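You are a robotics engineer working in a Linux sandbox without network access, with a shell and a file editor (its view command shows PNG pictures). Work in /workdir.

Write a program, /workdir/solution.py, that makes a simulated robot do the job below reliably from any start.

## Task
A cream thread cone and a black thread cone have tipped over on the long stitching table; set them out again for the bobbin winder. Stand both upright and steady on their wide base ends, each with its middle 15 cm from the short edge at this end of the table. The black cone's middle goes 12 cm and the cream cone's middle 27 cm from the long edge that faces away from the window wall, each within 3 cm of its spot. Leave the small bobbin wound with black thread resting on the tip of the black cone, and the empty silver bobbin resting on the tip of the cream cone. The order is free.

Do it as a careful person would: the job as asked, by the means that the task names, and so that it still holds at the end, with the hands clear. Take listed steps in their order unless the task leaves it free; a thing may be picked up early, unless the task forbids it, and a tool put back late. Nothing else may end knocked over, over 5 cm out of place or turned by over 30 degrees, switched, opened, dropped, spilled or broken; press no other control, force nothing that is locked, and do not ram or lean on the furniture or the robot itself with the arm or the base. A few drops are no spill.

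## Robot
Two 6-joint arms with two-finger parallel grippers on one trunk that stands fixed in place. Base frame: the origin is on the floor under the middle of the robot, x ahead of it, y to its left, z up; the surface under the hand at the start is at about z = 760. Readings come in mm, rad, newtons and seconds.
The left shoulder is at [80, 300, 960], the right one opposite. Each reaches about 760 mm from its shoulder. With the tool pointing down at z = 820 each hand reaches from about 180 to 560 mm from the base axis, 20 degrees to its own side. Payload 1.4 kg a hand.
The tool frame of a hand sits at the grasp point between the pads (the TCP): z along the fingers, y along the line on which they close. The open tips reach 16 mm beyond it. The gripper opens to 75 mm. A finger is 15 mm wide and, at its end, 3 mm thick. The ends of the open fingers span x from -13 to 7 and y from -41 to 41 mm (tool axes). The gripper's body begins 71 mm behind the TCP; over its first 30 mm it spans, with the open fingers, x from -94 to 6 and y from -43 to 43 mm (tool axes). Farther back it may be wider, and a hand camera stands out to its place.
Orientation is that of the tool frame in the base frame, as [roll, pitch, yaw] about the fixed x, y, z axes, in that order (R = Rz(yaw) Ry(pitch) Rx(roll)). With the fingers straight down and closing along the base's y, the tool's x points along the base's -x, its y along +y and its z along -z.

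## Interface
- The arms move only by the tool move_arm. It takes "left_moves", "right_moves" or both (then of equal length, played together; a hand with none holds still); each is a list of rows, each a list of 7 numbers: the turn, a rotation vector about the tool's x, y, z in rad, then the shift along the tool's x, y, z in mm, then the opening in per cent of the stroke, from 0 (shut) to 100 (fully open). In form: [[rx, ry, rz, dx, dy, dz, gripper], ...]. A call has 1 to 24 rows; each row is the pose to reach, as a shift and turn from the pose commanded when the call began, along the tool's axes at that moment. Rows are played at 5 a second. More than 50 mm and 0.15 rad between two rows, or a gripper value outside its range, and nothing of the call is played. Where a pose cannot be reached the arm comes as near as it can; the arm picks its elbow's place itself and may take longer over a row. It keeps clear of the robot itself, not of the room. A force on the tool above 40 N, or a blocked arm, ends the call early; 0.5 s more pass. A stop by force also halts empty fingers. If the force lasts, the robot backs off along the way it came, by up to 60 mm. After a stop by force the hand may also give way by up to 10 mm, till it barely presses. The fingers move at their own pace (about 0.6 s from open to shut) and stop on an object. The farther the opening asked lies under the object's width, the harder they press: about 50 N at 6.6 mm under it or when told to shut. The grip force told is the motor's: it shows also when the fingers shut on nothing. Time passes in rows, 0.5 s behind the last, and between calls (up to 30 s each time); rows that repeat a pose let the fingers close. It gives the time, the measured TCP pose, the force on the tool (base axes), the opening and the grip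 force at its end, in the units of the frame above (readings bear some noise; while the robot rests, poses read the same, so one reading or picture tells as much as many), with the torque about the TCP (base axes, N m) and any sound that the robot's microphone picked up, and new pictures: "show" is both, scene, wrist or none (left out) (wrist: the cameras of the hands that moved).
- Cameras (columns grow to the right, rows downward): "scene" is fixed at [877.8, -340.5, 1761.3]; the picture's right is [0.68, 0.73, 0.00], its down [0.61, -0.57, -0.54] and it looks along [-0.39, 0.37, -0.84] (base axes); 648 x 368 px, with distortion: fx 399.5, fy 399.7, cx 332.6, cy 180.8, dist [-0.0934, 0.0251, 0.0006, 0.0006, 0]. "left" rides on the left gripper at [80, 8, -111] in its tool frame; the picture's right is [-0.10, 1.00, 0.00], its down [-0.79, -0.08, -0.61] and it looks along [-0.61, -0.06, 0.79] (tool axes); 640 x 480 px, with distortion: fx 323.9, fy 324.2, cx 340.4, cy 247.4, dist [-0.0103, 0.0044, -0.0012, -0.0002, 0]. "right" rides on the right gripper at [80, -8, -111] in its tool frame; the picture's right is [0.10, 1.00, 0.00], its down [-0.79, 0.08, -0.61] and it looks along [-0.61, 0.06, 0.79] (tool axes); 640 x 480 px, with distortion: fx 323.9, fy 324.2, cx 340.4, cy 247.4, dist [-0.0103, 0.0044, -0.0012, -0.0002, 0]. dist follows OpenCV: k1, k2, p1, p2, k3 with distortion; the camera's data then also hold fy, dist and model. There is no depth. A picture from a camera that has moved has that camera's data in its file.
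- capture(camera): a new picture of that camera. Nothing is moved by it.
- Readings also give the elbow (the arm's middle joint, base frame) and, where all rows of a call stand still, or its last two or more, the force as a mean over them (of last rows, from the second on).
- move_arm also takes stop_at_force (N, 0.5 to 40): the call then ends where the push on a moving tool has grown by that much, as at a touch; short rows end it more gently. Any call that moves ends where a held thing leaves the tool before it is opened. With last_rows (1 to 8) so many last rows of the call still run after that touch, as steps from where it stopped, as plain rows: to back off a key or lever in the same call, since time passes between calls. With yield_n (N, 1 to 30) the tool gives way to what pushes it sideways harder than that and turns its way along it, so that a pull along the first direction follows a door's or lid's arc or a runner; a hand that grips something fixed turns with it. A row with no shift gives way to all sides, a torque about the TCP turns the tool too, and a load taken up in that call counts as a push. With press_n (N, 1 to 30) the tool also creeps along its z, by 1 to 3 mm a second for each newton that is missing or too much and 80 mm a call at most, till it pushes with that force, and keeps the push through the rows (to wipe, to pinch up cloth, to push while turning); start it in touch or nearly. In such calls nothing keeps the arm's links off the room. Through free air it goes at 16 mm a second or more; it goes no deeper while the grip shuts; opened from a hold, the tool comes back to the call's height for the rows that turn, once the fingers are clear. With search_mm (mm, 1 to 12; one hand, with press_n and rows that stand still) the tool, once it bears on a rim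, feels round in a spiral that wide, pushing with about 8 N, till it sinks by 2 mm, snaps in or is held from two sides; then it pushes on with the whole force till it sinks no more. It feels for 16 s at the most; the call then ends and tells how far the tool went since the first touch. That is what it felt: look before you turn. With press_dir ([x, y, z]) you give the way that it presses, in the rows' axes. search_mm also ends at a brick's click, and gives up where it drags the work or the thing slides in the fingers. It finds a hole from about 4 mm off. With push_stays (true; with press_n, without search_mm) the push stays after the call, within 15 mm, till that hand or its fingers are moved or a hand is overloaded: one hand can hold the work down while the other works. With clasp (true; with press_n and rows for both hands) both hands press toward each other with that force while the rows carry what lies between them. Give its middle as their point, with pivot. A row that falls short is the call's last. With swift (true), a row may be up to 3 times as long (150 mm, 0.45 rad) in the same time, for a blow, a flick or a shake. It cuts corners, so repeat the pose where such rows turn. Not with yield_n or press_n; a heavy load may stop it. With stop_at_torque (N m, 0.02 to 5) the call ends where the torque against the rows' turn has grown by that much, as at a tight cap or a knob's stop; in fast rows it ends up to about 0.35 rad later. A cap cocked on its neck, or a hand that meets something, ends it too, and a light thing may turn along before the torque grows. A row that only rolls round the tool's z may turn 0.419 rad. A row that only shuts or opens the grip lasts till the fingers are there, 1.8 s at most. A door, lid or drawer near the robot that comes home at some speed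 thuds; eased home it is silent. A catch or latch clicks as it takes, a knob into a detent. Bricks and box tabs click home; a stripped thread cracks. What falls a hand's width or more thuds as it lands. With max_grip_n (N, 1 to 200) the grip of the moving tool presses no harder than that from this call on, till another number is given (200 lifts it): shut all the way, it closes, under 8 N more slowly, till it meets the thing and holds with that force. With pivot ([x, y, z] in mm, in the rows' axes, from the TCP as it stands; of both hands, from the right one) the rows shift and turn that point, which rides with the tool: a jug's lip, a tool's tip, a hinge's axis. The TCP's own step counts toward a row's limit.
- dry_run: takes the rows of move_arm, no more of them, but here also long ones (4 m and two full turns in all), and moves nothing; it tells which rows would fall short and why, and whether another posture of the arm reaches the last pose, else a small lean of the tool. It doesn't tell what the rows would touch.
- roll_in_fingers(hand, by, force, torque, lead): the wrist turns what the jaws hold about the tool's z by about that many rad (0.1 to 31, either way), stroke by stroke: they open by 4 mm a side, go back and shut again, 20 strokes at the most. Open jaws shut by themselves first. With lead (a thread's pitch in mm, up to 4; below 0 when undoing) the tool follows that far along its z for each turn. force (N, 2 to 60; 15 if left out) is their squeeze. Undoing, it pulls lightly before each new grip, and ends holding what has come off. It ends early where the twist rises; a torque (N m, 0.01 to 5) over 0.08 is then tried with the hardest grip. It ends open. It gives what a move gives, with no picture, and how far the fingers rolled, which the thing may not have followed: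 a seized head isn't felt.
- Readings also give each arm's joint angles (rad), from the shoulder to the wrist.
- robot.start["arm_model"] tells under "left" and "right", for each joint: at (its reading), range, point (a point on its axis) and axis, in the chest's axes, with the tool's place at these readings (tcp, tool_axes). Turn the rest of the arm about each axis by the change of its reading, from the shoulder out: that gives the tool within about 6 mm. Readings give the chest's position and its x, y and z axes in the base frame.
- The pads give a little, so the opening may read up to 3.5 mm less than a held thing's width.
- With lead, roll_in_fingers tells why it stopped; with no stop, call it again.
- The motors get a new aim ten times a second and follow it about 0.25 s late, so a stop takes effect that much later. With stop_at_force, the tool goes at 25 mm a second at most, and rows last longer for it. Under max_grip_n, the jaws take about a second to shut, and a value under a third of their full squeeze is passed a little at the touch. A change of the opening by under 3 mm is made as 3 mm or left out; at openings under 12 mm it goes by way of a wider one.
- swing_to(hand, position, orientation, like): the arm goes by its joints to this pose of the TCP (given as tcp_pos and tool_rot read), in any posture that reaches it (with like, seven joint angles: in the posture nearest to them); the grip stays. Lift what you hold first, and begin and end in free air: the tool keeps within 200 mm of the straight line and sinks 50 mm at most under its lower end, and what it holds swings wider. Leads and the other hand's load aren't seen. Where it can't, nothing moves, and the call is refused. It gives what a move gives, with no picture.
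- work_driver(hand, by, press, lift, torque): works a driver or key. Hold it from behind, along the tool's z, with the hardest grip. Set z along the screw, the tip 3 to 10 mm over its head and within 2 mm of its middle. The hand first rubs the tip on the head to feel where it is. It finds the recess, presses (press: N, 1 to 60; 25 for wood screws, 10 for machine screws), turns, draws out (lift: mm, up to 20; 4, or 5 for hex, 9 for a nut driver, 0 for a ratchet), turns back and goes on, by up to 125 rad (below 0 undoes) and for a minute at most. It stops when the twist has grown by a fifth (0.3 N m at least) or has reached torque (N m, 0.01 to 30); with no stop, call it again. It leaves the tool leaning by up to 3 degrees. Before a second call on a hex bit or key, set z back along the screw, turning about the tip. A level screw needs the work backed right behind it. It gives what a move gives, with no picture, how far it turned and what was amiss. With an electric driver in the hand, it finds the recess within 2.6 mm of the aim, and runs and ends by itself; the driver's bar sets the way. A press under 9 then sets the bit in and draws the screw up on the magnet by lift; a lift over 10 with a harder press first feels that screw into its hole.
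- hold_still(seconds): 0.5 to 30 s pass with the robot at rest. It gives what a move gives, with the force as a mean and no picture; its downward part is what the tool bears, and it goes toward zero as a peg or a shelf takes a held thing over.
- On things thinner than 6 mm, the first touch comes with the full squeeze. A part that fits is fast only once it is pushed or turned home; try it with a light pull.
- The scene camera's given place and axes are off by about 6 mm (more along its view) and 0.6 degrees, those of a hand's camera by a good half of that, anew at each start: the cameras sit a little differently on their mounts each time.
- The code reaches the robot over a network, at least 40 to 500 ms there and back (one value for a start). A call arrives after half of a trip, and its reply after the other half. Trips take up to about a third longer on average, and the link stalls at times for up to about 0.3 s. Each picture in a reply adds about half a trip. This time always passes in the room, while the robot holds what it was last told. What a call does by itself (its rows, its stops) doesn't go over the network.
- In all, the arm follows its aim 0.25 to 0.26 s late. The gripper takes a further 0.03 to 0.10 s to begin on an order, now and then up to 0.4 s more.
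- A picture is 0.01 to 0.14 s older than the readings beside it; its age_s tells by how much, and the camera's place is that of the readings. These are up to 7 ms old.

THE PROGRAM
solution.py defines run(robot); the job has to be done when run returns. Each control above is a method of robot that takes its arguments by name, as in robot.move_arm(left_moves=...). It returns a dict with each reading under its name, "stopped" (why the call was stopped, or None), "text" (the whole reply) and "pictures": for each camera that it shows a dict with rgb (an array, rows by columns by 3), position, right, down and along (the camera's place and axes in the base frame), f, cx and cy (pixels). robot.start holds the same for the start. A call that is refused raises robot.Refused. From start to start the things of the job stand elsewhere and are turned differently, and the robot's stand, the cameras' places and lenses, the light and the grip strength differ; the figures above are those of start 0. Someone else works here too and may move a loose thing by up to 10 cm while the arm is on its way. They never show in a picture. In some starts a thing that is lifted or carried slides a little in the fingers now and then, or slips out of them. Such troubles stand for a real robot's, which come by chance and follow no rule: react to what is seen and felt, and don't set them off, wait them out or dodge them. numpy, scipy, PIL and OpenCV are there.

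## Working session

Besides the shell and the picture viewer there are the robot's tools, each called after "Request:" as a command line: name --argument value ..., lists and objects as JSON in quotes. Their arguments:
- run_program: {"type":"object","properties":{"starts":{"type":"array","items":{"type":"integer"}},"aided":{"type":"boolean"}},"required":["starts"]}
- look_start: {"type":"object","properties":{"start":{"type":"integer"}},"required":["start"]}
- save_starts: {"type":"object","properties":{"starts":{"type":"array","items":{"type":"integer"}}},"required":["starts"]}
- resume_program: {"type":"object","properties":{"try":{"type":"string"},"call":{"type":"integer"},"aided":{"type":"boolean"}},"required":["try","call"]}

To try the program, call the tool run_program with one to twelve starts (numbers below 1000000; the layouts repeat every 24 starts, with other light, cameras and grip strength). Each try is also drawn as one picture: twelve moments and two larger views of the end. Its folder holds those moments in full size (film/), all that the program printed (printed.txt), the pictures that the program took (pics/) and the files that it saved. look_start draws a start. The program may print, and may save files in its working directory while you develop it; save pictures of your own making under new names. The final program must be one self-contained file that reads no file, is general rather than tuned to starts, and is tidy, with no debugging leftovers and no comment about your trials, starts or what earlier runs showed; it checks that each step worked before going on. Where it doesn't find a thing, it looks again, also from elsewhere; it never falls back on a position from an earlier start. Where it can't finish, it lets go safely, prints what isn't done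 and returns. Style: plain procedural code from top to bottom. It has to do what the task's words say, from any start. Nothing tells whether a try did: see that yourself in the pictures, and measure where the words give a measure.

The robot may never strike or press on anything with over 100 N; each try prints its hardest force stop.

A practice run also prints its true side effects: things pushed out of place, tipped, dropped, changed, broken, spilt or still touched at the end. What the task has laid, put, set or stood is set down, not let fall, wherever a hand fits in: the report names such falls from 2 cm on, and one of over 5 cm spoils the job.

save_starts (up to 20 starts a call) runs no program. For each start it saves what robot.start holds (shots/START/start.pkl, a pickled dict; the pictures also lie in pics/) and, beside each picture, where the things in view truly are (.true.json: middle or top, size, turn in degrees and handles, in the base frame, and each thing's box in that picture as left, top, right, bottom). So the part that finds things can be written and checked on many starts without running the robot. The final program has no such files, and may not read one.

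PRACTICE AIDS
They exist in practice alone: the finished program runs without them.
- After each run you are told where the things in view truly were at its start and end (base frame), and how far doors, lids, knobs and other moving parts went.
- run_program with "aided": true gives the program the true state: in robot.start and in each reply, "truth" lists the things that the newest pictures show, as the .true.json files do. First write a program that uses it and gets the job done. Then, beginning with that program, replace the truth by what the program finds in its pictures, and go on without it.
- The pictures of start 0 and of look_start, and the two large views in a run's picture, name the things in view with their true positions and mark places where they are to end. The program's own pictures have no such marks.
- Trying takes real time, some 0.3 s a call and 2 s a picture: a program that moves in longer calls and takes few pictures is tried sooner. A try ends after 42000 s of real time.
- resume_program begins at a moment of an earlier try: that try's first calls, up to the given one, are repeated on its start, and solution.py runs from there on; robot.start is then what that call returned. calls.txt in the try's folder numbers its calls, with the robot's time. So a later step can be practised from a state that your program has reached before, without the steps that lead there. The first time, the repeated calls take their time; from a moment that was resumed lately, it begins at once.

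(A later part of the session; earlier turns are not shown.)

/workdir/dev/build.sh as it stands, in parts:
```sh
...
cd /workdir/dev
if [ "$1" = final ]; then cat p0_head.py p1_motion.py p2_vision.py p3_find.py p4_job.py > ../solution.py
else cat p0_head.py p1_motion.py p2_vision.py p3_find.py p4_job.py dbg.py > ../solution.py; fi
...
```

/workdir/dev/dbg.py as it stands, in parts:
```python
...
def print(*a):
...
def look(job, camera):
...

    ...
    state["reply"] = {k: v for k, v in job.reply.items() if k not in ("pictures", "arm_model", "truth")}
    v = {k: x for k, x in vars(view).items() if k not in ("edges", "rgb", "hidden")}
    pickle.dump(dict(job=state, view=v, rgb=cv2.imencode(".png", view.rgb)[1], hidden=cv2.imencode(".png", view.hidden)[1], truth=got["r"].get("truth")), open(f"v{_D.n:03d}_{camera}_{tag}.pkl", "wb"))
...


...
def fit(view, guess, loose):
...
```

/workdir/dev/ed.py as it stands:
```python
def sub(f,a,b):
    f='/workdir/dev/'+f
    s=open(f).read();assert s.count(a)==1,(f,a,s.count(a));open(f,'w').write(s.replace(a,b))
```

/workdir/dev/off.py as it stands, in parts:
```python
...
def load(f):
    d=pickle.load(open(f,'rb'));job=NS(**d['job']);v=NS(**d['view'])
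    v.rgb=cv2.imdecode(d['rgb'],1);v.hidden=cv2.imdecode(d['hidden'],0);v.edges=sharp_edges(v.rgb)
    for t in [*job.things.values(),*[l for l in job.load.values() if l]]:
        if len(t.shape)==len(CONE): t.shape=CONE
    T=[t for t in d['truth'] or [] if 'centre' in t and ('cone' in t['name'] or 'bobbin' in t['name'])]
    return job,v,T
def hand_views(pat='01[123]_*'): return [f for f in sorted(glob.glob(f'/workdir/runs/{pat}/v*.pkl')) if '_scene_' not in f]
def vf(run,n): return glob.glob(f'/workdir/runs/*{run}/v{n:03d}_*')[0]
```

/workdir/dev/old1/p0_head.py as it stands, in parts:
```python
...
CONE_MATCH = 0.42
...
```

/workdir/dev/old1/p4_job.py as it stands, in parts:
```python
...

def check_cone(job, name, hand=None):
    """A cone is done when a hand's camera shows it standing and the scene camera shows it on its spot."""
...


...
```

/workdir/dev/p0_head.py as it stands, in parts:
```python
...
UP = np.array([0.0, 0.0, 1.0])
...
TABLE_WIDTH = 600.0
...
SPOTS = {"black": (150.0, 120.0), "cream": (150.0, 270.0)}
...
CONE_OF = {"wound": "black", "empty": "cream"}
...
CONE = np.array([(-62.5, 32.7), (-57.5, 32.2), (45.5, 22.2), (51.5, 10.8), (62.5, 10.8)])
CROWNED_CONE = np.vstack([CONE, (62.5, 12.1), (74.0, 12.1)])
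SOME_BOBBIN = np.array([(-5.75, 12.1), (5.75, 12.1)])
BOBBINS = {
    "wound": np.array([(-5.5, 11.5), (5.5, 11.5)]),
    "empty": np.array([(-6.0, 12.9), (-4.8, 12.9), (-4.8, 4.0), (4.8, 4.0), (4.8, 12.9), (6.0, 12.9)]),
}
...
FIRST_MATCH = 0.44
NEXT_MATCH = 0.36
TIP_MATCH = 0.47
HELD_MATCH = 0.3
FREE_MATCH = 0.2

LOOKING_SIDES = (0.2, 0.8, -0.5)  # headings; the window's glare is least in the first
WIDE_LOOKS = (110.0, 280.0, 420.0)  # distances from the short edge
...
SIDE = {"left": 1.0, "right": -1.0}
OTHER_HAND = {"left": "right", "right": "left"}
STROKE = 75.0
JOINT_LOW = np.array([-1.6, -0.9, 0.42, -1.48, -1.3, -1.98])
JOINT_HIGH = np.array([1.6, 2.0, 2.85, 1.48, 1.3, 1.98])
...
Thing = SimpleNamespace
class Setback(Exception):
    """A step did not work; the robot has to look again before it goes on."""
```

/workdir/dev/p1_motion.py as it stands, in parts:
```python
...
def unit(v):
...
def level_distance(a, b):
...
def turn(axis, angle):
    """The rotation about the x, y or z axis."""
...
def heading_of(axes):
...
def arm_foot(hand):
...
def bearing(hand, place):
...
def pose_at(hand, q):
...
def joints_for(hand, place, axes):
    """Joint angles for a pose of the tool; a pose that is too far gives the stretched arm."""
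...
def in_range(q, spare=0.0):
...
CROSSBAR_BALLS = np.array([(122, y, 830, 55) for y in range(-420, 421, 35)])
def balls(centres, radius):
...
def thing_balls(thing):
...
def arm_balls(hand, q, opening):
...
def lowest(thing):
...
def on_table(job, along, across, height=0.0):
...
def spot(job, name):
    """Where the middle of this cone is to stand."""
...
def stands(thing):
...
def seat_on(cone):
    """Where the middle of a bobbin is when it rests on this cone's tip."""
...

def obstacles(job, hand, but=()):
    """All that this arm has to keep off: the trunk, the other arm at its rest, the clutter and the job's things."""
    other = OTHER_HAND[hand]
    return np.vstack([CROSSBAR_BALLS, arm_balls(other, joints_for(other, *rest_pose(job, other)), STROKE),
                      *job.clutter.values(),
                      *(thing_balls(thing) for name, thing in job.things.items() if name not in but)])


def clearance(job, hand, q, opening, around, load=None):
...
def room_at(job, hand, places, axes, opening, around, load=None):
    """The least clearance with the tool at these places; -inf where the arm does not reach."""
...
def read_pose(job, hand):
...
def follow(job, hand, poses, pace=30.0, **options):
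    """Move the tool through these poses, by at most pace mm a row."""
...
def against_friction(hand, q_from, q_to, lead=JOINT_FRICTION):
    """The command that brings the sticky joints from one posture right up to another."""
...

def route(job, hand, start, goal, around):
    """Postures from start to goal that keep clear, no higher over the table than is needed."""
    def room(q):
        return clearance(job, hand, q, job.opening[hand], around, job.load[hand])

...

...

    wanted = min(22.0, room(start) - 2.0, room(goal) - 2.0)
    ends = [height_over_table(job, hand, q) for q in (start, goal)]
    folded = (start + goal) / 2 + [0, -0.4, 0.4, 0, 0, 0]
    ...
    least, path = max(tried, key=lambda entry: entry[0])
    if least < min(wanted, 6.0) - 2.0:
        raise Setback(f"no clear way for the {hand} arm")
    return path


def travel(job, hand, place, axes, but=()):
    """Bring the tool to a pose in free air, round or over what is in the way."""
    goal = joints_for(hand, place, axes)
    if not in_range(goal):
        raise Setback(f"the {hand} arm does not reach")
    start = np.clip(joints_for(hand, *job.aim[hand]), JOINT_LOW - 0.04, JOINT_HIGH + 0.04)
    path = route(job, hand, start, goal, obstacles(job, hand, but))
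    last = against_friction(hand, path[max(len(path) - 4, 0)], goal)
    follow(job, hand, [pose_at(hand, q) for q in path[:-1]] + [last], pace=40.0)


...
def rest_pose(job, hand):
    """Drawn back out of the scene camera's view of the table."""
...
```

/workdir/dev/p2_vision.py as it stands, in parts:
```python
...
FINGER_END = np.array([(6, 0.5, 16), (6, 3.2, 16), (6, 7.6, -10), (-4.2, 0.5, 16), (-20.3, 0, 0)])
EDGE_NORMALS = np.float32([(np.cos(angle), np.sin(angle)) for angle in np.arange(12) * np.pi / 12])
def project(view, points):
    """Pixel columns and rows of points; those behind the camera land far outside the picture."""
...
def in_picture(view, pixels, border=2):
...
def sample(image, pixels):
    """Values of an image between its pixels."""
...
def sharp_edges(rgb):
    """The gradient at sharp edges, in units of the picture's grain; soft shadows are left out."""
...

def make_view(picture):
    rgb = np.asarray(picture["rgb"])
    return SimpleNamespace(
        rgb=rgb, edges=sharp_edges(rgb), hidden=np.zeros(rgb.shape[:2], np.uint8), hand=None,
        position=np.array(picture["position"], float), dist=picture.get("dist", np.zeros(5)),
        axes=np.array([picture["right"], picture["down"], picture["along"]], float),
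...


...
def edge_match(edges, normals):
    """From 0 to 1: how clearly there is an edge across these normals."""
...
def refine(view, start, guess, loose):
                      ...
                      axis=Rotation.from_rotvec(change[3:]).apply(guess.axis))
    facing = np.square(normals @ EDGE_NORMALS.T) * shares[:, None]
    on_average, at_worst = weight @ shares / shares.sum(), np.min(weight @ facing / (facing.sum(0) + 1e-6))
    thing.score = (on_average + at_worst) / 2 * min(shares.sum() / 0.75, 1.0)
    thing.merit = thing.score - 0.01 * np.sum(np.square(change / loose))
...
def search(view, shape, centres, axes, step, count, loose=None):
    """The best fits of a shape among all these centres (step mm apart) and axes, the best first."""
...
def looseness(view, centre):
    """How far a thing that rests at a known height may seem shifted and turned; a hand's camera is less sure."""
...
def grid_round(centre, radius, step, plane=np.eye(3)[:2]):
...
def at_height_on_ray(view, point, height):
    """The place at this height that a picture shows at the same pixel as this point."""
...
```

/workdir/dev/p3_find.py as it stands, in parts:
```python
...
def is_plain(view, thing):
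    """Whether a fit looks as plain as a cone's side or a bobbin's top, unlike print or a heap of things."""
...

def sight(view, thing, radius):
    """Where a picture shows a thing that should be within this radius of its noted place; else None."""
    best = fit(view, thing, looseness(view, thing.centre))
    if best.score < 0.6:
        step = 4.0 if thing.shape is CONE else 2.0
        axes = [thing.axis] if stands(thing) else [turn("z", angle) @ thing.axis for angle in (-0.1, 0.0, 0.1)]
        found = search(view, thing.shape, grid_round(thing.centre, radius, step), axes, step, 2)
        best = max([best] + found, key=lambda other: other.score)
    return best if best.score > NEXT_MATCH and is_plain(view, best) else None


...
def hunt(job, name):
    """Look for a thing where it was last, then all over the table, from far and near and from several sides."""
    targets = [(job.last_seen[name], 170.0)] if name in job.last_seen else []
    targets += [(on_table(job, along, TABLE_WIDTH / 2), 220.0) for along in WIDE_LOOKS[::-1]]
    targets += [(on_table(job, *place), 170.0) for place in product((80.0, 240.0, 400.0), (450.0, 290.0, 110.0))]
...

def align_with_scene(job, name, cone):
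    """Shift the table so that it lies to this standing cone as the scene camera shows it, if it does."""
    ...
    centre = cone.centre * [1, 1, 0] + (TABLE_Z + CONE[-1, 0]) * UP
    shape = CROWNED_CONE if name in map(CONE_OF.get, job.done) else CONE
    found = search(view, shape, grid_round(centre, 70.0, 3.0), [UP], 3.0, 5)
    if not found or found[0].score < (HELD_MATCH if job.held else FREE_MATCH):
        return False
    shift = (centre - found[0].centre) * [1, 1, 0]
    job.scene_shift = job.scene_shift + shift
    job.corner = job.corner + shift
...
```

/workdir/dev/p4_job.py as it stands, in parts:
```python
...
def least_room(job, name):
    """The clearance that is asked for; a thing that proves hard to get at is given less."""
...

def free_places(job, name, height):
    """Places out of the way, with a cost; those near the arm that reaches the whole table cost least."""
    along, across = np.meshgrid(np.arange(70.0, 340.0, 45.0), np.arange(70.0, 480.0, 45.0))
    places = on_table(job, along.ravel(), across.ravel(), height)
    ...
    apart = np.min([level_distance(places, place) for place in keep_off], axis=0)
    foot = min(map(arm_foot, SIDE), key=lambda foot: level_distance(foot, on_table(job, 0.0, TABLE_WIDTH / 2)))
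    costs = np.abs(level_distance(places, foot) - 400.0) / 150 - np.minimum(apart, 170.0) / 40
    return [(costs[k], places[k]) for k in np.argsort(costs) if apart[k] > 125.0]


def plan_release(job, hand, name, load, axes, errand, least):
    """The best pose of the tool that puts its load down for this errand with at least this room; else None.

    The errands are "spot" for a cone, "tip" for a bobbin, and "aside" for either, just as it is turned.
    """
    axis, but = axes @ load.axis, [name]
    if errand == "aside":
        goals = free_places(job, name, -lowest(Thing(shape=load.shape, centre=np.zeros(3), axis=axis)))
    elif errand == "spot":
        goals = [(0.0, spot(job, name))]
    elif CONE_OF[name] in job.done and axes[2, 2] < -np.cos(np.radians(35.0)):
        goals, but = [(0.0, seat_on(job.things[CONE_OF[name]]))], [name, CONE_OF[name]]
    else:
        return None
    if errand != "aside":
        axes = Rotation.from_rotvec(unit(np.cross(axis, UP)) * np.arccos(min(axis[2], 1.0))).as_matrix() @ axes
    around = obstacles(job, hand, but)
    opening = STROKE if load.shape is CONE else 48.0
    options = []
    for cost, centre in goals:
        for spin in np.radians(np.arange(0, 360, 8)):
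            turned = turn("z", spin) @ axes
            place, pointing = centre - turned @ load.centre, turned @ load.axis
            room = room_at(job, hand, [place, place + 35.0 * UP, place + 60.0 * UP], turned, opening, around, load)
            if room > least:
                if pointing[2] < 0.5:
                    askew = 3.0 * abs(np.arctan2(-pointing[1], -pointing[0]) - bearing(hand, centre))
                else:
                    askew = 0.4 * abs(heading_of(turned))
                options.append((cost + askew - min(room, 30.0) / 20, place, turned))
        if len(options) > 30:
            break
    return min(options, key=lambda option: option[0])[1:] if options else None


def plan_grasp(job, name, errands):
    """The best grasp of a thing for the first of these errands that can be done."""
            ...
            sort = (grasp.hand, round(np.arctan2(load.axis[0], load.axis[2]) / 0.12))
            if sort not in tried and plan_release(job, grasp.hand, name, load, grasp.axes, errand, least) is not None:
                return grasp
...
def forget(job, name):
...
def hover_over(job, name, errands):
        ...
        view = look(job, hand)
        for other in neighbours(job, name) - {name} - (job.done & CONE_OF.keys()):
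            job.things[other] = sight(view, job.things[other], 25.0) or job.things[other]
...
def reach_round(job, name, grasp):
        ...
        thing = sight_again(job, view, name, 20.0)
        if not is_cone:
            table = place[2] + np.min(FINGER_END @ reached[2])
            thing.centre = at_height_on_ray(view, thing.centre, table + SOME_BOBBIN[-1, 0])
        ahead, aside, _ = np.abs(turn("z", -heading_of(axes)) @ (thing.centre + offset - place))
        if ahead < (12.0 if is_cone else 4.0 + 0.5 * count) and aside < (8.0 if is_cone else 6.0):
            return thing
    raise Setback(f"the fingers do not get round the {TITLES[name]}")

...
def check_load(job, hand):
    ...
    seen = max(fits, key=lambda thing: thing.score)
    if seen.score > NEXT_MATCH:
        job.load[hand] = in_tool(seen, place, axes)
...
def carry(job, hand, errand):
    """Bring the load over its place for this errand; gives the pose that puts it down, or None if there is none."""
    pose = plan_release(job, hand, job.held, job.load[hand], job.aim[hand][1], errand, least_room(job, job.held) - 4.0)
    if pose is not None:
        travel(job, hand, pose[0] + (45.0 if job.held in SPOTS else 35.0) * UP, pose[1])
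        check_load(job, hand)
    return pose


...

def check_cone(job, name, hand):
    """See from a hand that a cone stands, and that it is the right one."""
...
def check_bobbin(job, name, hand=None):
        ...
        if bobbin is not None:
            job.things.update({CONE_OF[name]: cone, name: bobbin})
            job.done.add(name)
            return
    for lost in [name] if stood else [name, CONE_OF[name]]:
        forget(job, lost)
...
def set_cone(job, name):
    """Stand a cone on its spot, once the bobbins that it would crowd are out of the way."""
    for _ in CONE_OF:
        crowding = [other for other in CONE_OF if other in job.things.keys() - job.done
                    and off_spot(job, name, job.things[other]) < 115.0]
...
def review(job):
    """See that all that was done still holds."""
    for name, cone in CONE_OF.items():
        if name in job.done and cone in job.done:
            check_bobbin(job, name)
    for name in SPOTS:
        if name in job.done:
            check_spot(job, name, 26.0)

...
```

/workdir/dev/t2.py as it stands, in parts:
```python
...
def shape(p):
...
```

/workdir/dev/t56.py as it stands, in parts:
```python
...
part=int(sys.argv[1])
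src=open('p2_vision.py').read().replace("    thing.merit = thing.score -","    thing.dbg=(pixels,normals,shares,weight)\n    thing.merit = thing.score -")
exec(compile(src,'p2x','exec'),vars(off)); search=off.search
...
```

```bash
cd /workdir/dev; mkdir -p old2; cp p?_*.py dbg.py old2/; cat ed.py; cat > /tmp/e1.py <<'EOF'
import sys; sys.path.insert(0,'/workdir/dev')
from ed import sub
# ---- constants
sub('p0_head.py','''    "wound": np.array([(-5.5, 11.5), (5.5, 11.5)]),
''','''    "wound": np.array([(-5.5, 11.5), (-4.5, 11.5), (-4.5, 10.3), (4.5, 10.3), (4.5, 11.5), (5.5, 11.5)]),
''')
# ---- glare
sub('p2_vision.py','''def make_view(picture):
    rgb = np.asarray(picture["rgb"])
    return SimpleNamespace(
        rgb=rgb, edges=sharp_edges(rgb), hidden=np.zeros(rgb.shape[:2], np.uint8), hand=None,
''','''def glare_in(rgb):
    """Where a picture is burnt out, so that it shows no edges."""
    grey = cv2.GaussianBlur(rgb.mean(2), (0, 0), 1.0)
    return cv2.erode((grey > 0.975 * np.percentile(grey, 99.5)).astype(np.uint8), np.ones((3, 3), np.uint8))


def make_view(picture):
    rgb = np.asarray(picture["rgb"])
    return SimpleNamespace(
        rgb=rgb, edges=sharp_edges(rgb), glare=glare_in(rgb), hidden=np.zeros(rgb.shape[:2], np.uint8), hand=None,
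''')
sub('p2_vision.py','''    facing = np.square(normals @ EDGE_NORMALS.T) * shares[:, None]
    on_average, at_worst = weight @ shares / shares.sum(), np.min(weight @ facing / (facing.sum(0) + 1e-6))
''','''    telling = shares * (1.0 - 0.7 * sample(view.glare, pixels) * (1.0 - weight))
    facing = np.square(normals @ EDGE_NORMALS.T) * telling[:, None]
    on_average, at_worst = weight @ telling / telling.sum(), np.min(weight @ facing / (facing.sum(0) + 1e-6))
''')
sub('off.py','v.edges=sharp_edges(v.rgb)','v.edges=sharp_edges(v.rgb);v.glare=glare_in(v.rgb)')
sub('dbg.py','("edges", "rgb", "hidden")','("edges", "rgb", "hidden", "glare")')
# ---- sight
sub('p3_find.py','''def sight(view, thing, radius):
    """Where a picture shows a thing that should be within this radius of its noted place; else None."""
    best = fit(view, thing, looseness(view, thing.centre))
    if best.score < 0.6:
        step = 4.0 if thing.shape is CONE else 2.0
        axes = [thing.axis] if stands(thing) else [turn("z", angle) @ thing.axis for angle in (-0.1, 0.0, 0.1)]
        found = search(view, thing.shape, grid_round(thing.centre, radius, step), axes, step, 2)
        best = max([best] + found, key=lambda other: other.score)
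    return best if best.score > NEXT_MATCH and is_plain(view, best) else None
''','''def is_side_view(view, thing):
    return unit(view.position - thing.centre)[2] < np.sin(np.radians(24.0))


def sight(view, thing, radius):
    """Where a picture shows a thing that should be within this radius of its noted place; else None.

    From the side a bobbin shows which one it is, and then its size tells how far off it is.
    """
    is_cone = thing.shape is CONE
    if not is_cone and is_side_view(view, thing):
        ray = unit(thing.centre - view.position)
        centres = grid_round(thing.centre, radius, 2.0, np.linalg.svd(ray[None])[2][1:])
        found = [bobbin for shape, depth in product(BOBBINS.values(), (-14.0, 0.0, 14.0))
                 for bobbin in search(view, shape, centres + depth * ray, [UP], 2.0, 1, SIDE_LOOSENESS)]
    else:
        found = [fit(view, thing, looseness(view, thing.centre))]
        if found[0].score < 0.6:
            step = 4.0 if is_cone else 2.0
            axes = [thing.axis] if stands(thing) else [turn("z", angle) @ thing.axis for angle in (-0.1, 0.0, 0.1)]
            found += search(view, thing.shape, grid_round(thing.centre, radius, step), axes, step, 2)
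    found = [other for other in found if other.score > (CONE_MATCH if is_cone else BOBBIN_MATCH)]
    return max((other for other in found if is_plain(view, other)), key=lambda other: other.score, default=None)
''')
sub('p0_head.py','''NEXT_MATCH = 0.36
''','''CONE_MATCH = 0.36
BOBBIN_MATCH = 0.28
''')
sub('p0_head.py','''FREE_MATCH = 0.2
''','''FREE_MATCH = 0.2
SIDE_LOOSENESS = np.array([15.0, 15.0, 10.0, 0.08, 0.08, 0.2])
''')
sub('p4_job.py','seen.score > NEXT_MATCH','seen.score > CONE_MATCH')
sub('p3_find.py','''def align_with_scene(job, name, cone):''','''def footing(view, cone):
    """How well the foot of a standing cone fits: an edge belongs at its rim, and none across the thread above it."""
    towards = unit((view.position - cone.centre) * [1, 1, 0])
    outward = np.array([turn("z", angle) @ towards for angle in np.linspace(-0.8, 0.8, 9)])[:, None]
    heights = np.arange(-65.0, 21.0, 2.5)[:, None]
    pixels = project(view, cone.centre + heights * UP + np.interp(heights, *CONE.T) * outward)
    match = edge_match(sample(view.edges, pixels), unit(pixels[:, -1:] - pixels[:, :1]))
    match *= sample(view.hidden, pixels) == 0
    return np.mean(match[:, :5].max(1) - match[:, 8:].max(1))


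def align_with_scene(job, name, cone):''')
sub('p3_find.py','''    found = search(view, shape, grid_round(centre, 70.0, 3.0), [UP], 3.0, 5)
    if not found or found[0].score < (HELD_MATCH if job.held else FREE_MATCH):
        return False
    shift = (centre - found[0].centre) * [1, 1, 0]
''','''    found = search(view, shape, grid_round(centre, 70.0, 3.0), [UP], 3.0, 6)
    seen = max(found, key=lambda other: other.merit + 0.3 * footing(view, other), default=None)
    if seen is None or seen.score < (HELD_MATCH if job.held else FREE_MATCH):
        return False
    shift = (centre - seen.centre) * [1, 1, 0]
''')
EOF
python3 /tmp/e1.py
export OMP_NUM_THREADS=1 OPENBLAS_NUM_THREADS=1; cat > t58.py <<'EOF'
from off import *
R=pickle.load(open('scenefits.pkl','rb'))
for f,s,nm,kind,u,c in R[int(sys.argv[1])::2]:
    job,v,T=load(f)
    r=search(v,CROWNED_CONE if kind=='crown' else CONE,grid_round(c*[1,1,0]+[0,0,822.5],70.,3.),[UP],3.,6)
    for x in r: x.m=x.merit+.3*footing(v,x)
    r.sort(key=lambda x:-x.m);u=[]
    for x in r:
        if all(np.linalg.norm(x.centre-y.centre)>8 for y in u): u.append(x)
    print(nm,kind,s,f.split('/')[-1][:4],' | '.join(f"{x.score:.2f} m{x.m:.2f} {(x.centre-c)[:2].round().astype(int)}" for x in u[:2]), 'CLOSE' if len(u)>1 and u[0].m-u[1].m<.1 else '','FAR' if u and np.linalg.norm((u[0].centre-c)[:2])>11 else '',flush=True)
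EOF
(python3 t58.py 0 > /tmp/a0.txt &); python3 t58.py 1 > /tmp/a1.txt; sleep 3; cat /tmp/a0.txt /tmp/a1.txt | sort | grep -E "held|CLOSE|FAR"
```

```text
def sub(f,a,b):
    f='/workdir/dev/'+f
    s=open(f).read();assert s.count(a)==1,(f,a,s.count(a));open(f,'w').write(s.replace(a,b))
black crown 107 v071 0.45 m0.58 [-7 -8] | 0.16 m0.12 [-61  30]  FAR
black free 107 v045 0.51 m0.65 [-7 -9] | 0.17 m0.15 [-61  30]  FAR
black held 100 v010 0.46 m0.65 [-3  7] | 0.16 m0.09 [-39  29]  
black held 105 v025 0.49 m0.69 [-3  1] | 0.09 m0.13 [-3 26]  
black held 105 v027 0.46 m0.68 [-5  1] | 0.14 m0.17 [-14 -54]  
black held 106 v010 0.43 m0.63 [-8  6] | 0.11 m0.25 [-1 26]  
black held 107 v043 0.16 m0.16 [-7 -4] | 0.16 m0.10 [ -4 -58] CLOSE 
black held 120 v043 0.22 m0.26 [-9  4] | 0.08 m0.22 [-8 28] CLOSE 
black held 121 v010 0.30 m0.49 [-10   9] | 0.11 m0.13 [  0 -27]  FAR
black held 121 v012 0.34 m0.44 [-9 12] | 0.10 m0.19 [-2 30]  FAR
black held 125 v017 0.09 m0.08 [-40 -14] | 0.06 m0.06 [8 2] CLOSE FAR
black held 126 v020   
black held 127 v017 0.57 m0.67 [-9  4] | 0.10 m0.08 [ 14 -51]  
black held 128 v023 0.43 m0.65 [0 6] | 0.18 m0.23 [  7 -24]  
black held 129 v010   
black held 132 v017 0.43 m0.62 [-5 11] | 0.14 m0.04 [-42  38]  FAR
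black held 132 v019 0.37 m0.57 [-4 12] | 0.12 m0.07 [-60  -8]  FAR
black held 98 v017 0.13 m0.07 [1 4] | 0.05 m0.05 [21 16] CLOSE 
cream free 125 v037 0.37 m0.27 [8 6] | 0.34 m0.23 [-1 23] CLOSE 
cream free 126 v033 0.38 m0.50 [-2 -9] | 0.42 m0.48 [-1  0] CLOSE 
cream free 126 v042 0.38 m0.45 [-2 -9] | 0.41 m0.41 [-1  2] CLOSE 
cream held 106 v020 0.52 m0.51 [-9  4] | 0.26 m0.33 [-37 -13]  
cream held 107 v021 0.36 m0.30 [-12 -11] | 0.14 m0.21 [-62  23] CLOSE FAR
cream held 107 v034 0.33 m0.44 [-4 12] | 0.18 m0.27 [-3 -3]  FAR
cream held 120 v023 0.37 m0.37 [-5  3] | 0.11 m0.16 [-63  37]  
cream held 121 v033 0.40 m0.59 [-11   3] | 0.16 m0.28 [-52  51]  FAR
cream held 123 v021 0.20 m0.24 [-1  5] | 0.13 m0.19 [ 3 33] CLOSE 
cream held 125 v035 0.16 m0.30 [13  0] | 0.23 m0.16 [8 8]  FAR
cream held 125 v078 0.22 m0.21 [-31 -45] | 0.19 m0.19 [10  5] CLOSE FAR
cream held 126 v030 0.30 m0.52 [-2 -7] | 0.15 m0.19 [ 15 -18]  
cream held 127 v026 0.46 m0.55 [-9  5] | 0.13 m0.15 [-62  38]  
cream held 128 v012 0.41 m0.59 [3 4] | 0.15 m0.17 [-3 52]  
cream held 128 v014 0.33 m0.45 [1 4] | 0.15 m0.21 [ 1 38]  
cream held 132 v035 0.21 m0.21 [-2  5]  
```

```bash
cd /workdir/dev; cat > /tmp/e2.py <<'EOF'
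import sys; sys.path.insert(0,'/workdir/dev')
from ed import sub
# ---- riders
sub('p1_motion.py','''    other = OTHER_HAND[hand]
    return np.vstack([CROSSBAR_BALLS, arm_balls(other, joints_for(other, *rest_pose(job, other)), STROKE),
                      *job.clutter.values(),
                      *(thing_balls(thing) for name, thing in job.things.items() if name not in but)])
''','''    other = OTHER_HAND[hand]
    things = {name: thing for name, thing in job.things.items() if name not in but}
    return np.vstack([CROSSBAR_BALLS, arm_balls(other, joints_for(other, *rest_pose(job, other)), STROKE),
                      *job.clutter.values(), *map(thing_balls, things.values()),
                      *(balls(seat_on(things[name]), 14.0) for name in things if is_crowned(job, name))])
''')
sub('p1_motion.py','''def obstacles(job, hand, but=()):''','''def is_crowned(job, name):
    """Whether this is a cone that bears its bobbin, which then has no note of its own."""
    return name in map(CONE_OF.get, job.done)


def obstacles(job, hand, but=()):''')
sub('p3_find.py','CROWNED_CONE if name in map(CONE_OF.get, job.done) else CONE','CROWNED_CONE if is_crowned(job, name) else CONE')
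sub('p4_job.py','''neighbours(job, name) - {name} - (job.done & CONE_OF.keys()):''','''neighbours(job, name) - {name}:''')
sub('p4_job.py','''            job.things.update({CONE_OF[name]: cone, name: bobbin})
            job.done.add(name)
''','''            job.things.update({CONE_OF[name]: cone, name: bobbin})
            forget(job, name)
            job.done.add(name)
''')
# ---- routes
sub('p1_motion.py','''def route(job, hand, start, goal, around):
    """Postures from start to goal that keep clear, no higher over the table than is needed."""
    def room(q):
''','''def route(job, hand, place, axes):
    """Postures up to this pose that keep clear, no higher over the table than is needed; else None."""
    def room(q):
''')
sub('p1_motion.py','''    wanted = min(22.0, room(start) - 2.0, room(goal) - 2.0)
''','''    start = np.clip(joints_for(hand, *job.aim[hand]), JOINT_LOW - 0.04, JOINT_HIGH + 0.04)
    goal, around = joints_for(hand, place, axes), obstacles(job, hand)
    wanted = min(22.0, room(start) - 2.0, room(goal) - 2.0)
''')
sub('p1_motion.py','''    if least < min(wanted, 6.0) - 2.0:
        raise Setback(f"no clear way for the {hand} arm")
    return path


def travel(job, hand, place, axes, but=()):
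    """Bring the tool to a pose in free air, round or over what is in the way."""
    goal = joints_for(hand, place, axes)
    if not in_range(goal):
        raise Setback(f"the {hand} arm does not reach")
    start = np.clip(joints_for(hand, *job.aim[hand]), JOINT_LOW - 0.04, JOINT_HIGH + 0.04)
    path = route(job, hand, start, goal, obstacles(job, hand, but))
    last = against_friction(hand, path[max(len(path) - 4, 0)], goal)
    follow(job, hand, [pose_at(hand, q) for q in path[:-1]] + [last], pace=40.0)
''','''    return path if least > min(wanted, 6.0) - 2.0 else None


def go_along(job, hand, path):
    last = against_friction(hand, path[max(len(path) - 4, 0)], path[-1])
    follow(job, hand, [pose_at(hand, q) for q in path[:-1]] + [last], pace=40.0)


def travel(job, hand, place, axes):
    """Bring the tool to a pose in free air, round or over what is in the way."""
    path = route(job, hand, place, axes)
    if path is None:
        raise Setback(f"there is no clear way for the {hand} arm")
    go_along(job, hand, path)
''')
sub('p4_job.py','''def free_places(job, name, height):
    """Places out of the way, with a cost; those near the arm that reaches the whole table cost least."""
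''','''def free_places(job, hand, name, height):
    """Places out of the way, first those that are handy for this arm and have much room."""
''')
sub('p4_job.py','''    foot = min(map(arm_foot, SIDE), key=lambda foot: level_distance(foot, on_table(job, 0.0, TABLE_WIDTH / 2)))
    costs = np.abs(level_distance(places, foot) - 400.0) / 150 - np.minimum(apart, 170.0) / 40
    return [(costs[k], places[k]) for k in np.argsort(costs) if apart[k] > 125.0]


def plan_release(job, hand, name, load, axes, errand, least):
    """The best pose of the tool that puts its load down for this errand with at least this room; else None.
''','''    costs = np.square((level_distance(places, arm_foot(hand)) - 410.0) / 130) - np.minimum(apart, 170.0) / 40
    return [places[k] for k in np.argsort(costs) if apart[k] > 125.0]


def releases(job, hand, name, load, axes, errand, least):
    """Poses of the tool that put its load down for this errand with at least this room: the best for each place.
''')
s=open('/workdir/dev/p4_job.py').read()
a=s.index('    axis, but = axes @ load.axis, [name]');b=s.index('def plan_grasp')
s=s[:a]+'''    axis, but = axes @ load.axis, [name]
    if errand != "aside":
        axes = Rotation.from_rotvec(unit(np.cross(axis, UP)) * np.arccos(min(axis[2], 1.0))).as_matrix() @ axes
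    if errand == "aside":
        goals = free_places(job, hand, name, -lowest(Thing(shape=load.shape, centre=np.zeros(3), axis=axis)))
    elif errand == "spot":
        goals = [spot(job, name)]
    elif CONE_OF[name] in job.done and axes[2, 2] < -np.cos(np.radians(35.0)):
        goals, but = [seat_on(job.things[CONE_OF[name]])], [name, CONE_OF[name]]
    else:
        return
    around = obstacles(job, hand, but)
    opening = STROKE if load.shape is CONE else 48.0
    for centre in goals:
        options = []
        for spin in np.radians(np.arange(0, 360, 8)):
            turned = turn("z", spin) @ axes
            place, pointing = centre - turned @ load.centre, turned @ load.axis
            room = room_at(job, hand, [place, place + 35.0 * UP, place + 60.0 * UP], turned, opening, around, load)
            if room > (max(least, 12.0 + least) if errand == "aside" else least):
                if pointing[2] < 0.5:
                    askew = 3.0 * abs(np.arctan2(-pointing[1], -pointing[0]) - bearing(hand, centre))
                else:
                    askew = 0.4 * abs(heading_of(turned))
                options.append((askew - min(room, 30.0) / 20, place, turned))
        if options:
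            yield min(options, key=lambda option: option[0])[1:]


'''+s[b:]
s=s.replace("if room > (max(least, 12.0 + least) if errand == \"aside\" else least):","if room > least + (12.0 if errand == \"aside\" else 0.0):")
open('/workdir/dev/p4_job.py','w').write(s)
sub('p4_job.py','''plan_release(job, grasp.hand, name, load, grasp.axes, errand, least) is not None:''','''any(releases(job, grasp.hand, name, load, grasp.axes, errand, least)):''')
sub('p4_job.py','''    pose = plan_release(job, hand, job.held, job.load[hand], job.aim[hand][1], errand, least_room(job, job.held) - 4.0)
    if pose is not None:
        travel(job, hand, pose[0] + (45.0 if job.held in SPOTS else 35.0) * UP, pose[1])
        check_load(job, hand)
    return pose
''','''    least = least_room(job, job.held) - 4.0
    for place, axes in releases(job, hand, job.held, job.load[hand], job.aim[hand][1], errand, least):
        path = route(job, hand, place + (45.0 if job.held in SPOTS else 35.0) * UP, axes)
        if path is not None:
            go_along(job, hand, path)
            check_load(job, hand)
            return place, axes
    return None
''')
# ---- reach_round
sub('p4_job.py','''        if not is_cone:
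            table = place[2] + np.min(FINGER_END @ reached[2])
            thing.centre = at_height_on_ray(view, thing.centre, table + SOME_BOBBIN[-1, 0])
        ahead, aside, _ = np.abs(turn("z", -heading_of(axes)) @ (thing.centre + offset - place))
        if ahead < (12.0 if is_cone else 4.0 + 0.5 * count) and aside < (8.0 if is_cone else 6.0):
            return thing
''','''        if thing.shape is SOME_BOBBIN:  # its size is not known, but it rests where the fingers touch
            ray = thing.centre - view.position
            table = np.min((place + (FINGER_END + [0, grasp.opening / 2, 0]) * [[[1, 1, 1]], [[1, -1, 1]]] @ reached.T) @ thing.axis)
            thing.centre = view.position + ray * (table + 5.75 - view.position @ thing.axis) / (ray @ thing.axis)
        miss = np.abs(turn("z", -heading_of(axes)) @ (thing.centre + offset - place))
        if np.all(miss < ([12.0, 8.0, 25.0] if is_cone else [4.0 + 0.5 * count, 6.0, 6.0 + count])):
            return thing
''')
# ---- cones
sub('p4_job.py','''    for _ in CONE_OF:
        crowding =''','''    for lost in (CONE_OF.keys() & job.last_seen) - job.things.keys() - job.done:
        hunt(job, lost)
    for _ in CONE_OF:
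        crowding =''')
sub('p4_job.py','''    for name, cone in CONE_OF.items():
        if name in job.done and cone in job.done:
            check_bobbin(job, name)
''','''    for name, cone in CONE_OF.items():
        if name in job.done and cone in job.done:
            check_bobbin(job, name)
        elif cone in job.done:
            check_cone(job, cone)
''')
sub('p4_job.py','def check_cone(job, name, hand):','def check_cone(job, name, hand=None):')
sub('p3_find.py','''    targets = [(job.last_seen[name], 170.0)] if name in job.last_seen else []
''','''    targets = [(job.last_seen.pop(name), 170.0)] if name in job.last_seen else []
''')
EOF
python3 /tmp/e2.py; grep -n "at_height_on_ray\|last_seen" p?_*.py
```

```text
p2_vision.py:310:def at_height_on_ray(view, point, height):
p3_find.py:251:    targets = [(job.last_seen.pop(name), 170.0)] if name in job.last_seen else []
p4_job.py:116:        job.last_seen[name] = job.things.pop(name).centre
p4_job.py:190:    for notes in (job.things, job.last_seen):
p4_job.py:284:            job.last_seen[job.held] = read_pose(job, hand)[0] * [1, 1, 0] + TABLE_Z * UP
p4_job.py:341:    for lost in (CONE_OF.keys() & job.last_seen) - job.things.keys() - job.done:
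p4_job.py:374:        seat = at_height_on_ray(view, seat, bobbin.centre[2] + height - place[2])
p4_job.py:446:        rail=np.zeros((0, 4)), clutter={}, things={}, last_seen={}, done=set(), attempts=dict.fromkeys(TITLES, 0))
```

```bash
cd /workdir/dev; cat > /tmp/e3.py <<'EOF'
import sys; sys.path.insert(0,'/workdir/dev')
from ed import sub
sub('p2_vision.py','''def at_height_on_ray(view, point, height):
    """The place at this height that a picture shows at the same pixel as this point."""
    ray = point - view.position
    return view.position + ray * (height - view.position[2]) / ray[2]
''','''def onto_plane(view, point, origin, normal):
    """The place on this plane that a picture shows at the same pixel as this point."""
    ray = point - view.position
    return view.position + ray * ((origin - view.position) @ normal) / (ray @ normal)
''')
sub('p4_job.py','at_height_on_ray(view, seat, bobbin.centre[2] + height - place[2])','onto_plane(view, seat, bobbin.centre + (height - place[2]) * UP, UP)')
s=open('/workdir/dev/p4_job.py').read()
a=s.index('        if thing.shape is SOME_BOBBIN:  # its');b=s.index('        miss = np.abs(')
s=s[:a]+'''        if thing.shape is SOME_BOBBIN:  # its size is not known, but it rests where the fingers touch
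            end = FINGER_END + [0, grasp.opening / 2, 0]
            touch = min(place + np.vstack([end, end * [1, -1, 1]]) @ reached.T, key=thing.axis.dot)
            thing.centre = onto_plane(view, thing.centre, touch + SOME_BOBBIN[-1, 0] * thing.axis, thing.axis)
'''+s[b:]
s=s.replace('[12.0, 8.0, 25.0]','[12.0, 8.0, 15.0]')
open('/workdir/dev/p4_job.py','w').write(s)
sub('p3_find.py','np.radians(24.0)','np.radians(22.0)')
sub('p0_head.py','FREE_MATCH = 0.2\n','FREE_MATCH = 0.22\n')
sub('off.py','''        if len(t.shape)==len(CONE): t.shape=CONE
''','''        if len(t.shape)==len(CONE): t.shape=CONE
    for t in job.things.values():
        if t.shape is not CONE: t.shape=SOME_BOBBIN
''')
EOF
python3 /tmp/e3.py; export OMP_NUM_THREADS=1 OPENBLAS_NUM_THREADS=1; cat > t59.py <<'EOF'
from off import *
fs=[f for r in ('018_start121','017_start129','017_start100','018_start120','018_start123','016_start105') for f in sorted(glob.glob(f'/workdir/runs/{r}/v*reach_round.pkl')+glob.glob(f'/workdir/runs/{r}/v*hover_over.pkl'))]
for f in fs[int(sys.argv[1])::2]:
    job,v,T=load(f);h='left' if '_left_' in f else 'right'
    if job.opening[h]>60: continue
    p,R=read_pose(job,h)
    B=[t for t in T if 'bobbin' in t['name']];N=[x for n,x in job.things.items() if n in CONE_OF]
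    if not B or not N: continue
    tb=min(B,key=lambda t:level_distance(np.array(t['centre']),p))
    t=min(N,key=lambda x:level_distance(x.centre,p))
    t0=time.time();r=sight(v,t,20. if 'reach' in f else 35.);dt=time.time()-t0
    el=np.degrees(np.arcsin(unit(v.position-t.centre)[2]))
    if el<22 or r is None or r.score<.5:
        print(f[14:26],f.split('/')[-1][:16],tb['name'][:5],'el %.0f'%el,'note',t.centre-tb['centre'],r and ('%.2f'%r.score,[k for k in BOBBINS if r.shape is BOBBINS[k]],r.centre-tb['centre']),'%.1fs'%dt,flush=True)
EOF
(python3 t59.py 0 > /tmp/a0.txt &); python3 t59.py 1 > /tmp/a1.txt; sleep 8; cat /tmp/a0.txt /tmp/a1.txt | sort | sed 's/array//'
```

```text
017_start100 v080_left_reach_ bobbi el 21 note [ 9.7 -8.9 -1.1] ('0.57', ['wound'], ([-3.7, -2.2,  4. ])) 1.1s
017_start100 v081_left_reach_ bobbi el 19 note [-5.9 -0.9  5.2] ('0.53', ['wound'], ([-3.2, -2.3,  4.6])) 1.1s
017_start129 v038_right_reach empty el 19 note [ 4.  13.8 28.1] ('0.76', ['empty'], ([11.5, 19.5, 22.5])) 1.4s
017_start129 v039_right_reach empty el 11 note [ 4.9 15.9 25.3] ('0.60', ['empty'], ([11.6, 19.4, 21.5])) 1.1s
018_start120 v059_right_hover empty el 39 note [-15.6   1.5   4.9] ('0.48', [], ([-11.3,   4.5,  -1. ])) 0.3s
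018_start120 v060_right_reach empty el 33 note [-11.3   4.5  -1. ] ('0.41', [], ([-7.6,  6.1, -2.1])) 0.4s
018_start120 v068_right_hover empty el 39 note [-18.5   4.5   7.1] ('0.45', [], ([-13.3,   6.3,  -0.1])) 0.4s
018_start120 v069_right_reach empty el 33 note [-13.3   6.3  -0.1] ('0.43', [], ([-9.5,  7.1, -1.7])) 0.5s
018_start120 v070_right_reach empty el 27 note [-9.5  7.1 -1.7] ('0.40', [], ([-4. ,  5.3, -4.1])) 0.5s
018_start120 v078_right_hover empty el 39 note [-19.3   5.7   8.5] ('0.48', [], ([-13.6,   6.8,   0.9])) 0.3s
018_start120 v079_right_reach empty el 34 note [-13.6   6.8   0.9] ('0.48', [], ([-9.4,  8.2, -1.6])) 0.3s
018_start120 v080_right_reach empty el 28 note [-9.4  8.2 -1.6] ('0.37', [], ([-6.7,  7.7, -2.8])) 0.3s
018_start120 v088_right_hover empty el 39 note [-18.9   4.7   7.7] ('0.47', [], ([-13.5,   6.3,   0.4])) 0.4s
018_start120 v089_right_reach empty el 33 note [-13.7   6.7   0.9] ('0.43', [], ([-7.4,  5. , -3. ])) 0.3s
018_start120 v090_right_reach empty el 28 note [-9.1  6.6 -2.3] ('0.40', [], ([-3.8,  4.1, -4.2])) 0.3s
018_start121 v038_left_hover_ bobbi el 38 note [-61.8   7.2   0.2] None 0.1s
018_start121 v053_left_reach_ bobbi el 17 note [ 8.8 -8.4  3.2] ('0.65', ['wound'], ([-1.1, -1.5,  8.3])) 1.2s
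018_start121 v054_left_reach_ bobbi el 12 note [17.9 -6.4  2.9] ('0.67', ['wound'], ([-0. , -0.9,  6. ])) 1.2s
018_start121 v055_left_reach_ bobbi el 11 note [-6.4  0.8  7.8] ('0.63', ['wound'], ([-1. , -2. ,  6.4])) 1.3s
018_start121 v059_left_reach_ bobbi el 17 note [  8.7 -11.6   3. ] ('0.64', ['wound'], ([-2.8, -3.3,  9.4])) 1.2s
018_start121 v060_left_reach_ bobbi el 12 note [ 13.9 -12.    4.3] ('0.68', ['wound'], ([-2.2, -4. ,  6.8])) 1.1s
018_start121 v063_left_hover_ bobbi el 18 note [ 18.5 -14.7   0.7] ('0.66', ['wound'], ([-1.4, -4.7,  8.3])) 1.3s
018_start121 v064_left_reach_ bobbi el 10 note [14.7 -8.6  3.1] ('0.66', ['wound'], ([-2.1, -1.4,  7.8])) 1.2s
018_start121 v065_left_reach_ bobbi el 4 note [20.  -6.9  4.4] ('0.63', ['wound'], ([-0.6, -1.3,  6.5])) 1.1s
018_start121 v066_left_reach_ bobbi el 3 note [-42.2   8.7   9.5] ('0.61', ['wound'], ([-7.9, -2.8,  7.4])) 1.2s
018_start121 v067_left_reach_ bobbi el 3 note [12.5 -2.8  8.7] ('0.66', ['wound'], ([-1.3, -1.8,  7.2])) 1.2s
018_start121 v068_left_reach_ bobbi el 3 note [-29.5   6.    9.4] ('0.64', ['wound'], ([-3.5, -1.3,  7.6])) 1.1s
018_start121 v069_left_reach_ bobbi el 3 note [-0.7  2.2  9.2] ('0.63', ['wound'], ([-2.9, -1. ,  7.6])) 1.3s
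018_start121 v072_left_reach_ bobbi el 17 note [ 9.9 -5.9  3.5] ('0.66', ['wound'], ([-0.7, -1.7,  8.3])) 1.1s
018_start121 v073_left_reach_ bobbi el 13 note [18.2 -7.   2.8] ('0.63', ['wound'], ([ 0.7, -2.5,  6.6])) 1.1s
018_start121 v074_left_reach_ bobbi el 10 note [-8.2 -0.3  8.9] ('0.63', ['wound'], ([-1.9, -3.9,  6.9])) 1.3s
018_start121 v077_left_hover_ bobbi el 18 note [ 14.9 -12.5   3.2] ('0.64', ['wound'], ([-2.7, -5. ,  9.1])) 1.3s
018_start121 v078_left_reach_ bobbi el 10 note [ 10.3 -12.1   4.3] ('0.67', ['wound'], ([-3.2, -3.5,  9.4])) 1.3s
018_start121 v079_left_reach_ bobbi el 4 note [ 15.6 -13.    6.1] ('0.65', ['wound'], ([-1.9, -2.9,  7.3])) 1.2s
018_start121 v080_left_reach_ bobbi el 3 note [-29.3  11.1   9.7] ('0.66', ['wound'], ([-5. , -0.1,  8.1])) 1.0s
018_start121 v081_left_reach_ bobbi el 3 note [ 0.2 -0.3  9.5] ('0.64', ['wound'], ([-2.6, -0.5,  7.9])) 1.3s
018_start121 v082_left_reach_ bobbi el 3 note [-30.4  14.5   9.8] ('0.51', ['wound'], ([-18.5,   9.8,   8.5])) 1.1s
018_start121 v083_left_reach_ bobbi el 3 note [ 4.8 -1.3  9.4] ('0.64', ['wound'], ([-2.8, -2. ,  7.8])) 1.3s
018_start121 v085_left_hover_ bobbi el 17 note [ 14.5 -10.1   0.1] ('0.63', ['wound'], ([-1.3, -2.4,  8.5])) 1.3s
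018_start121 v086_left_reach_ bobbi el 10 note [17.2 -7.   3.4] ('0.66', ['wound'], ([-0.9, -1.7,  8.3])) 1.3s
018_start121 v087_left_reach_ bobbi el 4 note [19. -7.  5.] ('0.63', ['wound'], ([-0.8, -1.7,  7. ])) 1.3s
018_start121 v088_left_reach_ bobbi el 3 note [-36.7   7.4  10. ] ('0.45', ['wound'], ([-40.7,   9.9,  10.8])) 1.2s
018_start121 v089_left_reach_ bobbi el 3 note [ 8.2 -0.3  8.9] ('0.59', ['wound'], ([-1.9, -2.8,  7.5])) 1.2s
018_start121 v090_left_reach_ bobbi el 3 note [-29.4   5.4   9.7] ('0.64', ['wound'], ([-6. , -1.2,  8. ])) 1.2s
018_start121 v091_left_reach_ bobbi el 2 note [ 5.4 -0.1  9.2] ('0.63', ['wound'], ([-1.6, -1.8,  7.1])) 1.3s
018_start121 v093_left_hover_ bobbi el 17 note [ 12.8 -10.7   0.6] ('0.63', ['wound'], ([-2.8, -6. ,  8.4])) 1.3s
018_start121 v094_left_reach_ bobbi el 10 note [ 15.8 -11.1   3. ] ('0.66', ['wound'], ([-1.3, -1.6,  8.3])) 1.1s
018_start121 v095_left_reach_ bobbi el 4 note [18.6 -6.5  5. ] ('0.60', ['wound'], ([-0.3, -1.6,  6.9])) 1.2s
018_start121 v096_left_reach_ bobbi el 3 note [-32.7   6.8   9.8] ('0.47', ['wound'], ([-44.2,  10.6,  11.1])) 1.3s
018_start121 v097_left_reach_ bobbi el 3 note [14.8 -4.2  9.1] ('0.65', ['wound'], ([-0.4, -2.2,  7.2])) 1.2s
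018_start121 v098_left_reach_ bobbi el 3 note [ 1.9 -6.5  9.7] ('0.60', ['wound'], ([-2.1, -2.7,  7.3])) 1.2s
018_start121 v099_left_reach_ bobbi el 3 note [-5.9 -4.9  9.8] ('0.59', ['wound'], ([-3.7, -3.5,  7.5])) 1.0s
018_start123 v025_right_hover empty el 51 note [-39.9  80.    0.3] None 0.1s
018_start123 v040_right_hover empty el 38 note [-12.6   2.2   2.4] ('0.44', [], ([-6.7,  3.6,  1.8])) 0.3s
018_start123 v041_right_reach empty el 32 note [-6.7  3.6  1.8] ('0.43', [], ([-4.7,  3.2, -0.1])) 0.4s
```

```bash
cd /workdir/dev; export OMP_NUM_THREADS=1 OPENBLAS_NUM_THREADS=1; cat > t60.py <<'EOF'
from off import *
rows=[]
fs=[f for f in sorted(glob.glob('/workdir/runs/01[6-9]_*/v*.pkl')) if 'check_cone' in f or 'check_bobbin' in f or 'hunt' in f]
for f in fs[int(sys.argv[1])::2]:
    job,v,T=load(f)
    for bn,n in CONE_OF.items():
        t=job.things.get(n)
        if t is None or not stands(t) or not in_picture(v,project(v,seat_on(t)),20) or np.linalg.norm(t.centre-v.position)>300: continue
        if sample(v.hidden,project(v,seat_on(t))[None])[0]>0: continue
        c=sight(v,t,60.)
        if c is None: continue
        bob=[b for b in T if 'bobbin' in b['name'] and b['centre'][2]>880 and level_distance(np.array(b['centre']),t.centre)<45]
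        seat=seat_on(c)
        r=search(v,BOBBINS[bn],grid_round(seat,12.,2.),[c.axis],2.,3,np.array([10.,10.,1.5,.02,.02,.2]))
        tip=[(x.score,np.linalg.norm(x.centre-seat)) for x in r]
        m=max([(s-.01*o,s,o) for s,o in tip if o<13],default=(0,0,0))
        print(bn,bool(bob),'%.2f %.2f %.1f'%m,f[14:50],'dist %.0f'%np.linalg.norm(seat-v.position),flush=True)
EOF
(python3 t60.py 0 > /tmp/a0.txt &); python3 t60.py 1 > /tmp/a1.txt; sleep 8; cat /tmp/a0.txt /tmp/a1.txt | sort > /tmp/a.txt; for k in "empty False" "wound False"; do grep "$k" /tmp/a.txt | wc -l; grep "$k" /tmp/a.txt | tail -6; done;  for k in "empty True" "wound True"; do grep "$k" /tmp/a.txt | wc -l; grep "$k" /tmp/a.txt | head -14; done
```

```text
32
empty False 0.34 0.36 1.9 017_start107/v022_right_check_cone.p dist 162
empty False 0.35 0.37 1.3 018_start125/v027_right_check_cone.p dist 156
empty False 0.35 0.38 2.4 018_start120/v024_right_check_cone.p dist 167
empty False 0.36 0.38 1.8 018_start123/v022_right_check_cone.p dist 169
empty False 0.38 0.41 2.2 018_start128/v015_right_check_cone.p dist 156
empty False 0.39 0.40 1.4 018_start132/v036_right_check_cone.p dist 162
31
wound False 0.52 0.53 1.0 018_start123/v013_left_check_cone.pk dist 160
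wound False 0.53 0.54 1.0 016_start105/v028_left_check_cone.pk dist 163
wound False 0.53 0.54 1.2 018_start125/v018_left_check_cone.pk dist 162
wound False 0.53 0.54 1.4 018_start132/v020_left_check_cone.pk dist 161
wound False 0.55 0.56 1.7 017_start107/v044_left_check_cone.pk dist 162
wound False 0.56 0.58 2.0 018_start127/v018_left_check_cone.pk dist 148
43
empty True 0.16 0.25 9.1 017_start100/v069_right_hunt.pkl dist 245
empty True 0.30 0.39 9.2 018_start125/v094_right_check_bobbin dist 179
empty True 0.37 0.49 11.7 018_start126/v056_right_hunt.pkl dist 220
empty True 0.39 0.41 2.4 018_start128/v051_left_check_bobbin. dist 242
empty True 0.46 0.49 3.3 018_start126/v073_right_check_bobbin dist 231
empty True 0.51 0.58 6.3 017_start107/v069_right_check_bobbin dist 213
empty True 0.51 0.59 8.0 017_start100/v066_right_hunt.pkl dist 197
empty True 0.52 0.61 9.4 017_start100/v059_right_hunt.pkl dist 193
empty True 0.56 0.63 7.4 018_start125/v092_right_check_bobbin dist 162
empty True 0.56 0.65 9.6 018_start126/v054_right_check_bobbin dist 176
empty True 0.57 0.68 10.4 017_start100/v056_right_hunt.pkl dist 252
empty True 0.59 0.64 5.0 017_start129/v052_right_check_bobbin dist 173
empty True 0.59 0.70 10.1 017_start100/v037_right_check_bobbin dist 189
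empty True 0.60 0.65 5.1 018_start132/v061_right_check_bobbin dist 214
36
wound True 0.42 0.45 2.5 017_start107/v070_right_check_bobbin dist 268
wound True 0.43 0.45 1.8 018_start132/v060_right_check_bobbin dist 234
wound True 0.46 0.48 2.3 017_start107/v068_right_check_bobbin dist 220
wound True 0.48 0.49 1.6 017_start129/v054_right_check_bobbin dist 253
wound True 0.48 0.50 2.4 018_start120/v105_right_check_cone.p dist 226
wound True 0.53 0.54 1.7 017_start106/v034_left_check_bobbin. dist 168
wound True 0.53 0.56 2.7 018_start125/v064_right_hunt.pkl dist 275
wound True 0.54 0.58 3.9 018_start123/v054_right_check_bobbin dist 205
wound True 0.54 0.59 4.8 018_start125/v093_right_check_bobbin dist 193
wound True 0.55 0.55 0.6 018_start126/v073_right_check_bobbin dist 179
wound True 0.55 0.56 1.7 017_start129/v035_right_check_bobbin dist 168
wound True 0.55 0.58 2.6 018_start128/v051_left_check_bobbin. dist 199
wound True 0.56 0.59 3.5 018_start123/v037_right_check_bobbin dist 174
wound True 0.56 0.61 4.8 018_start125/v128_right_check_bobbin dist 192
```

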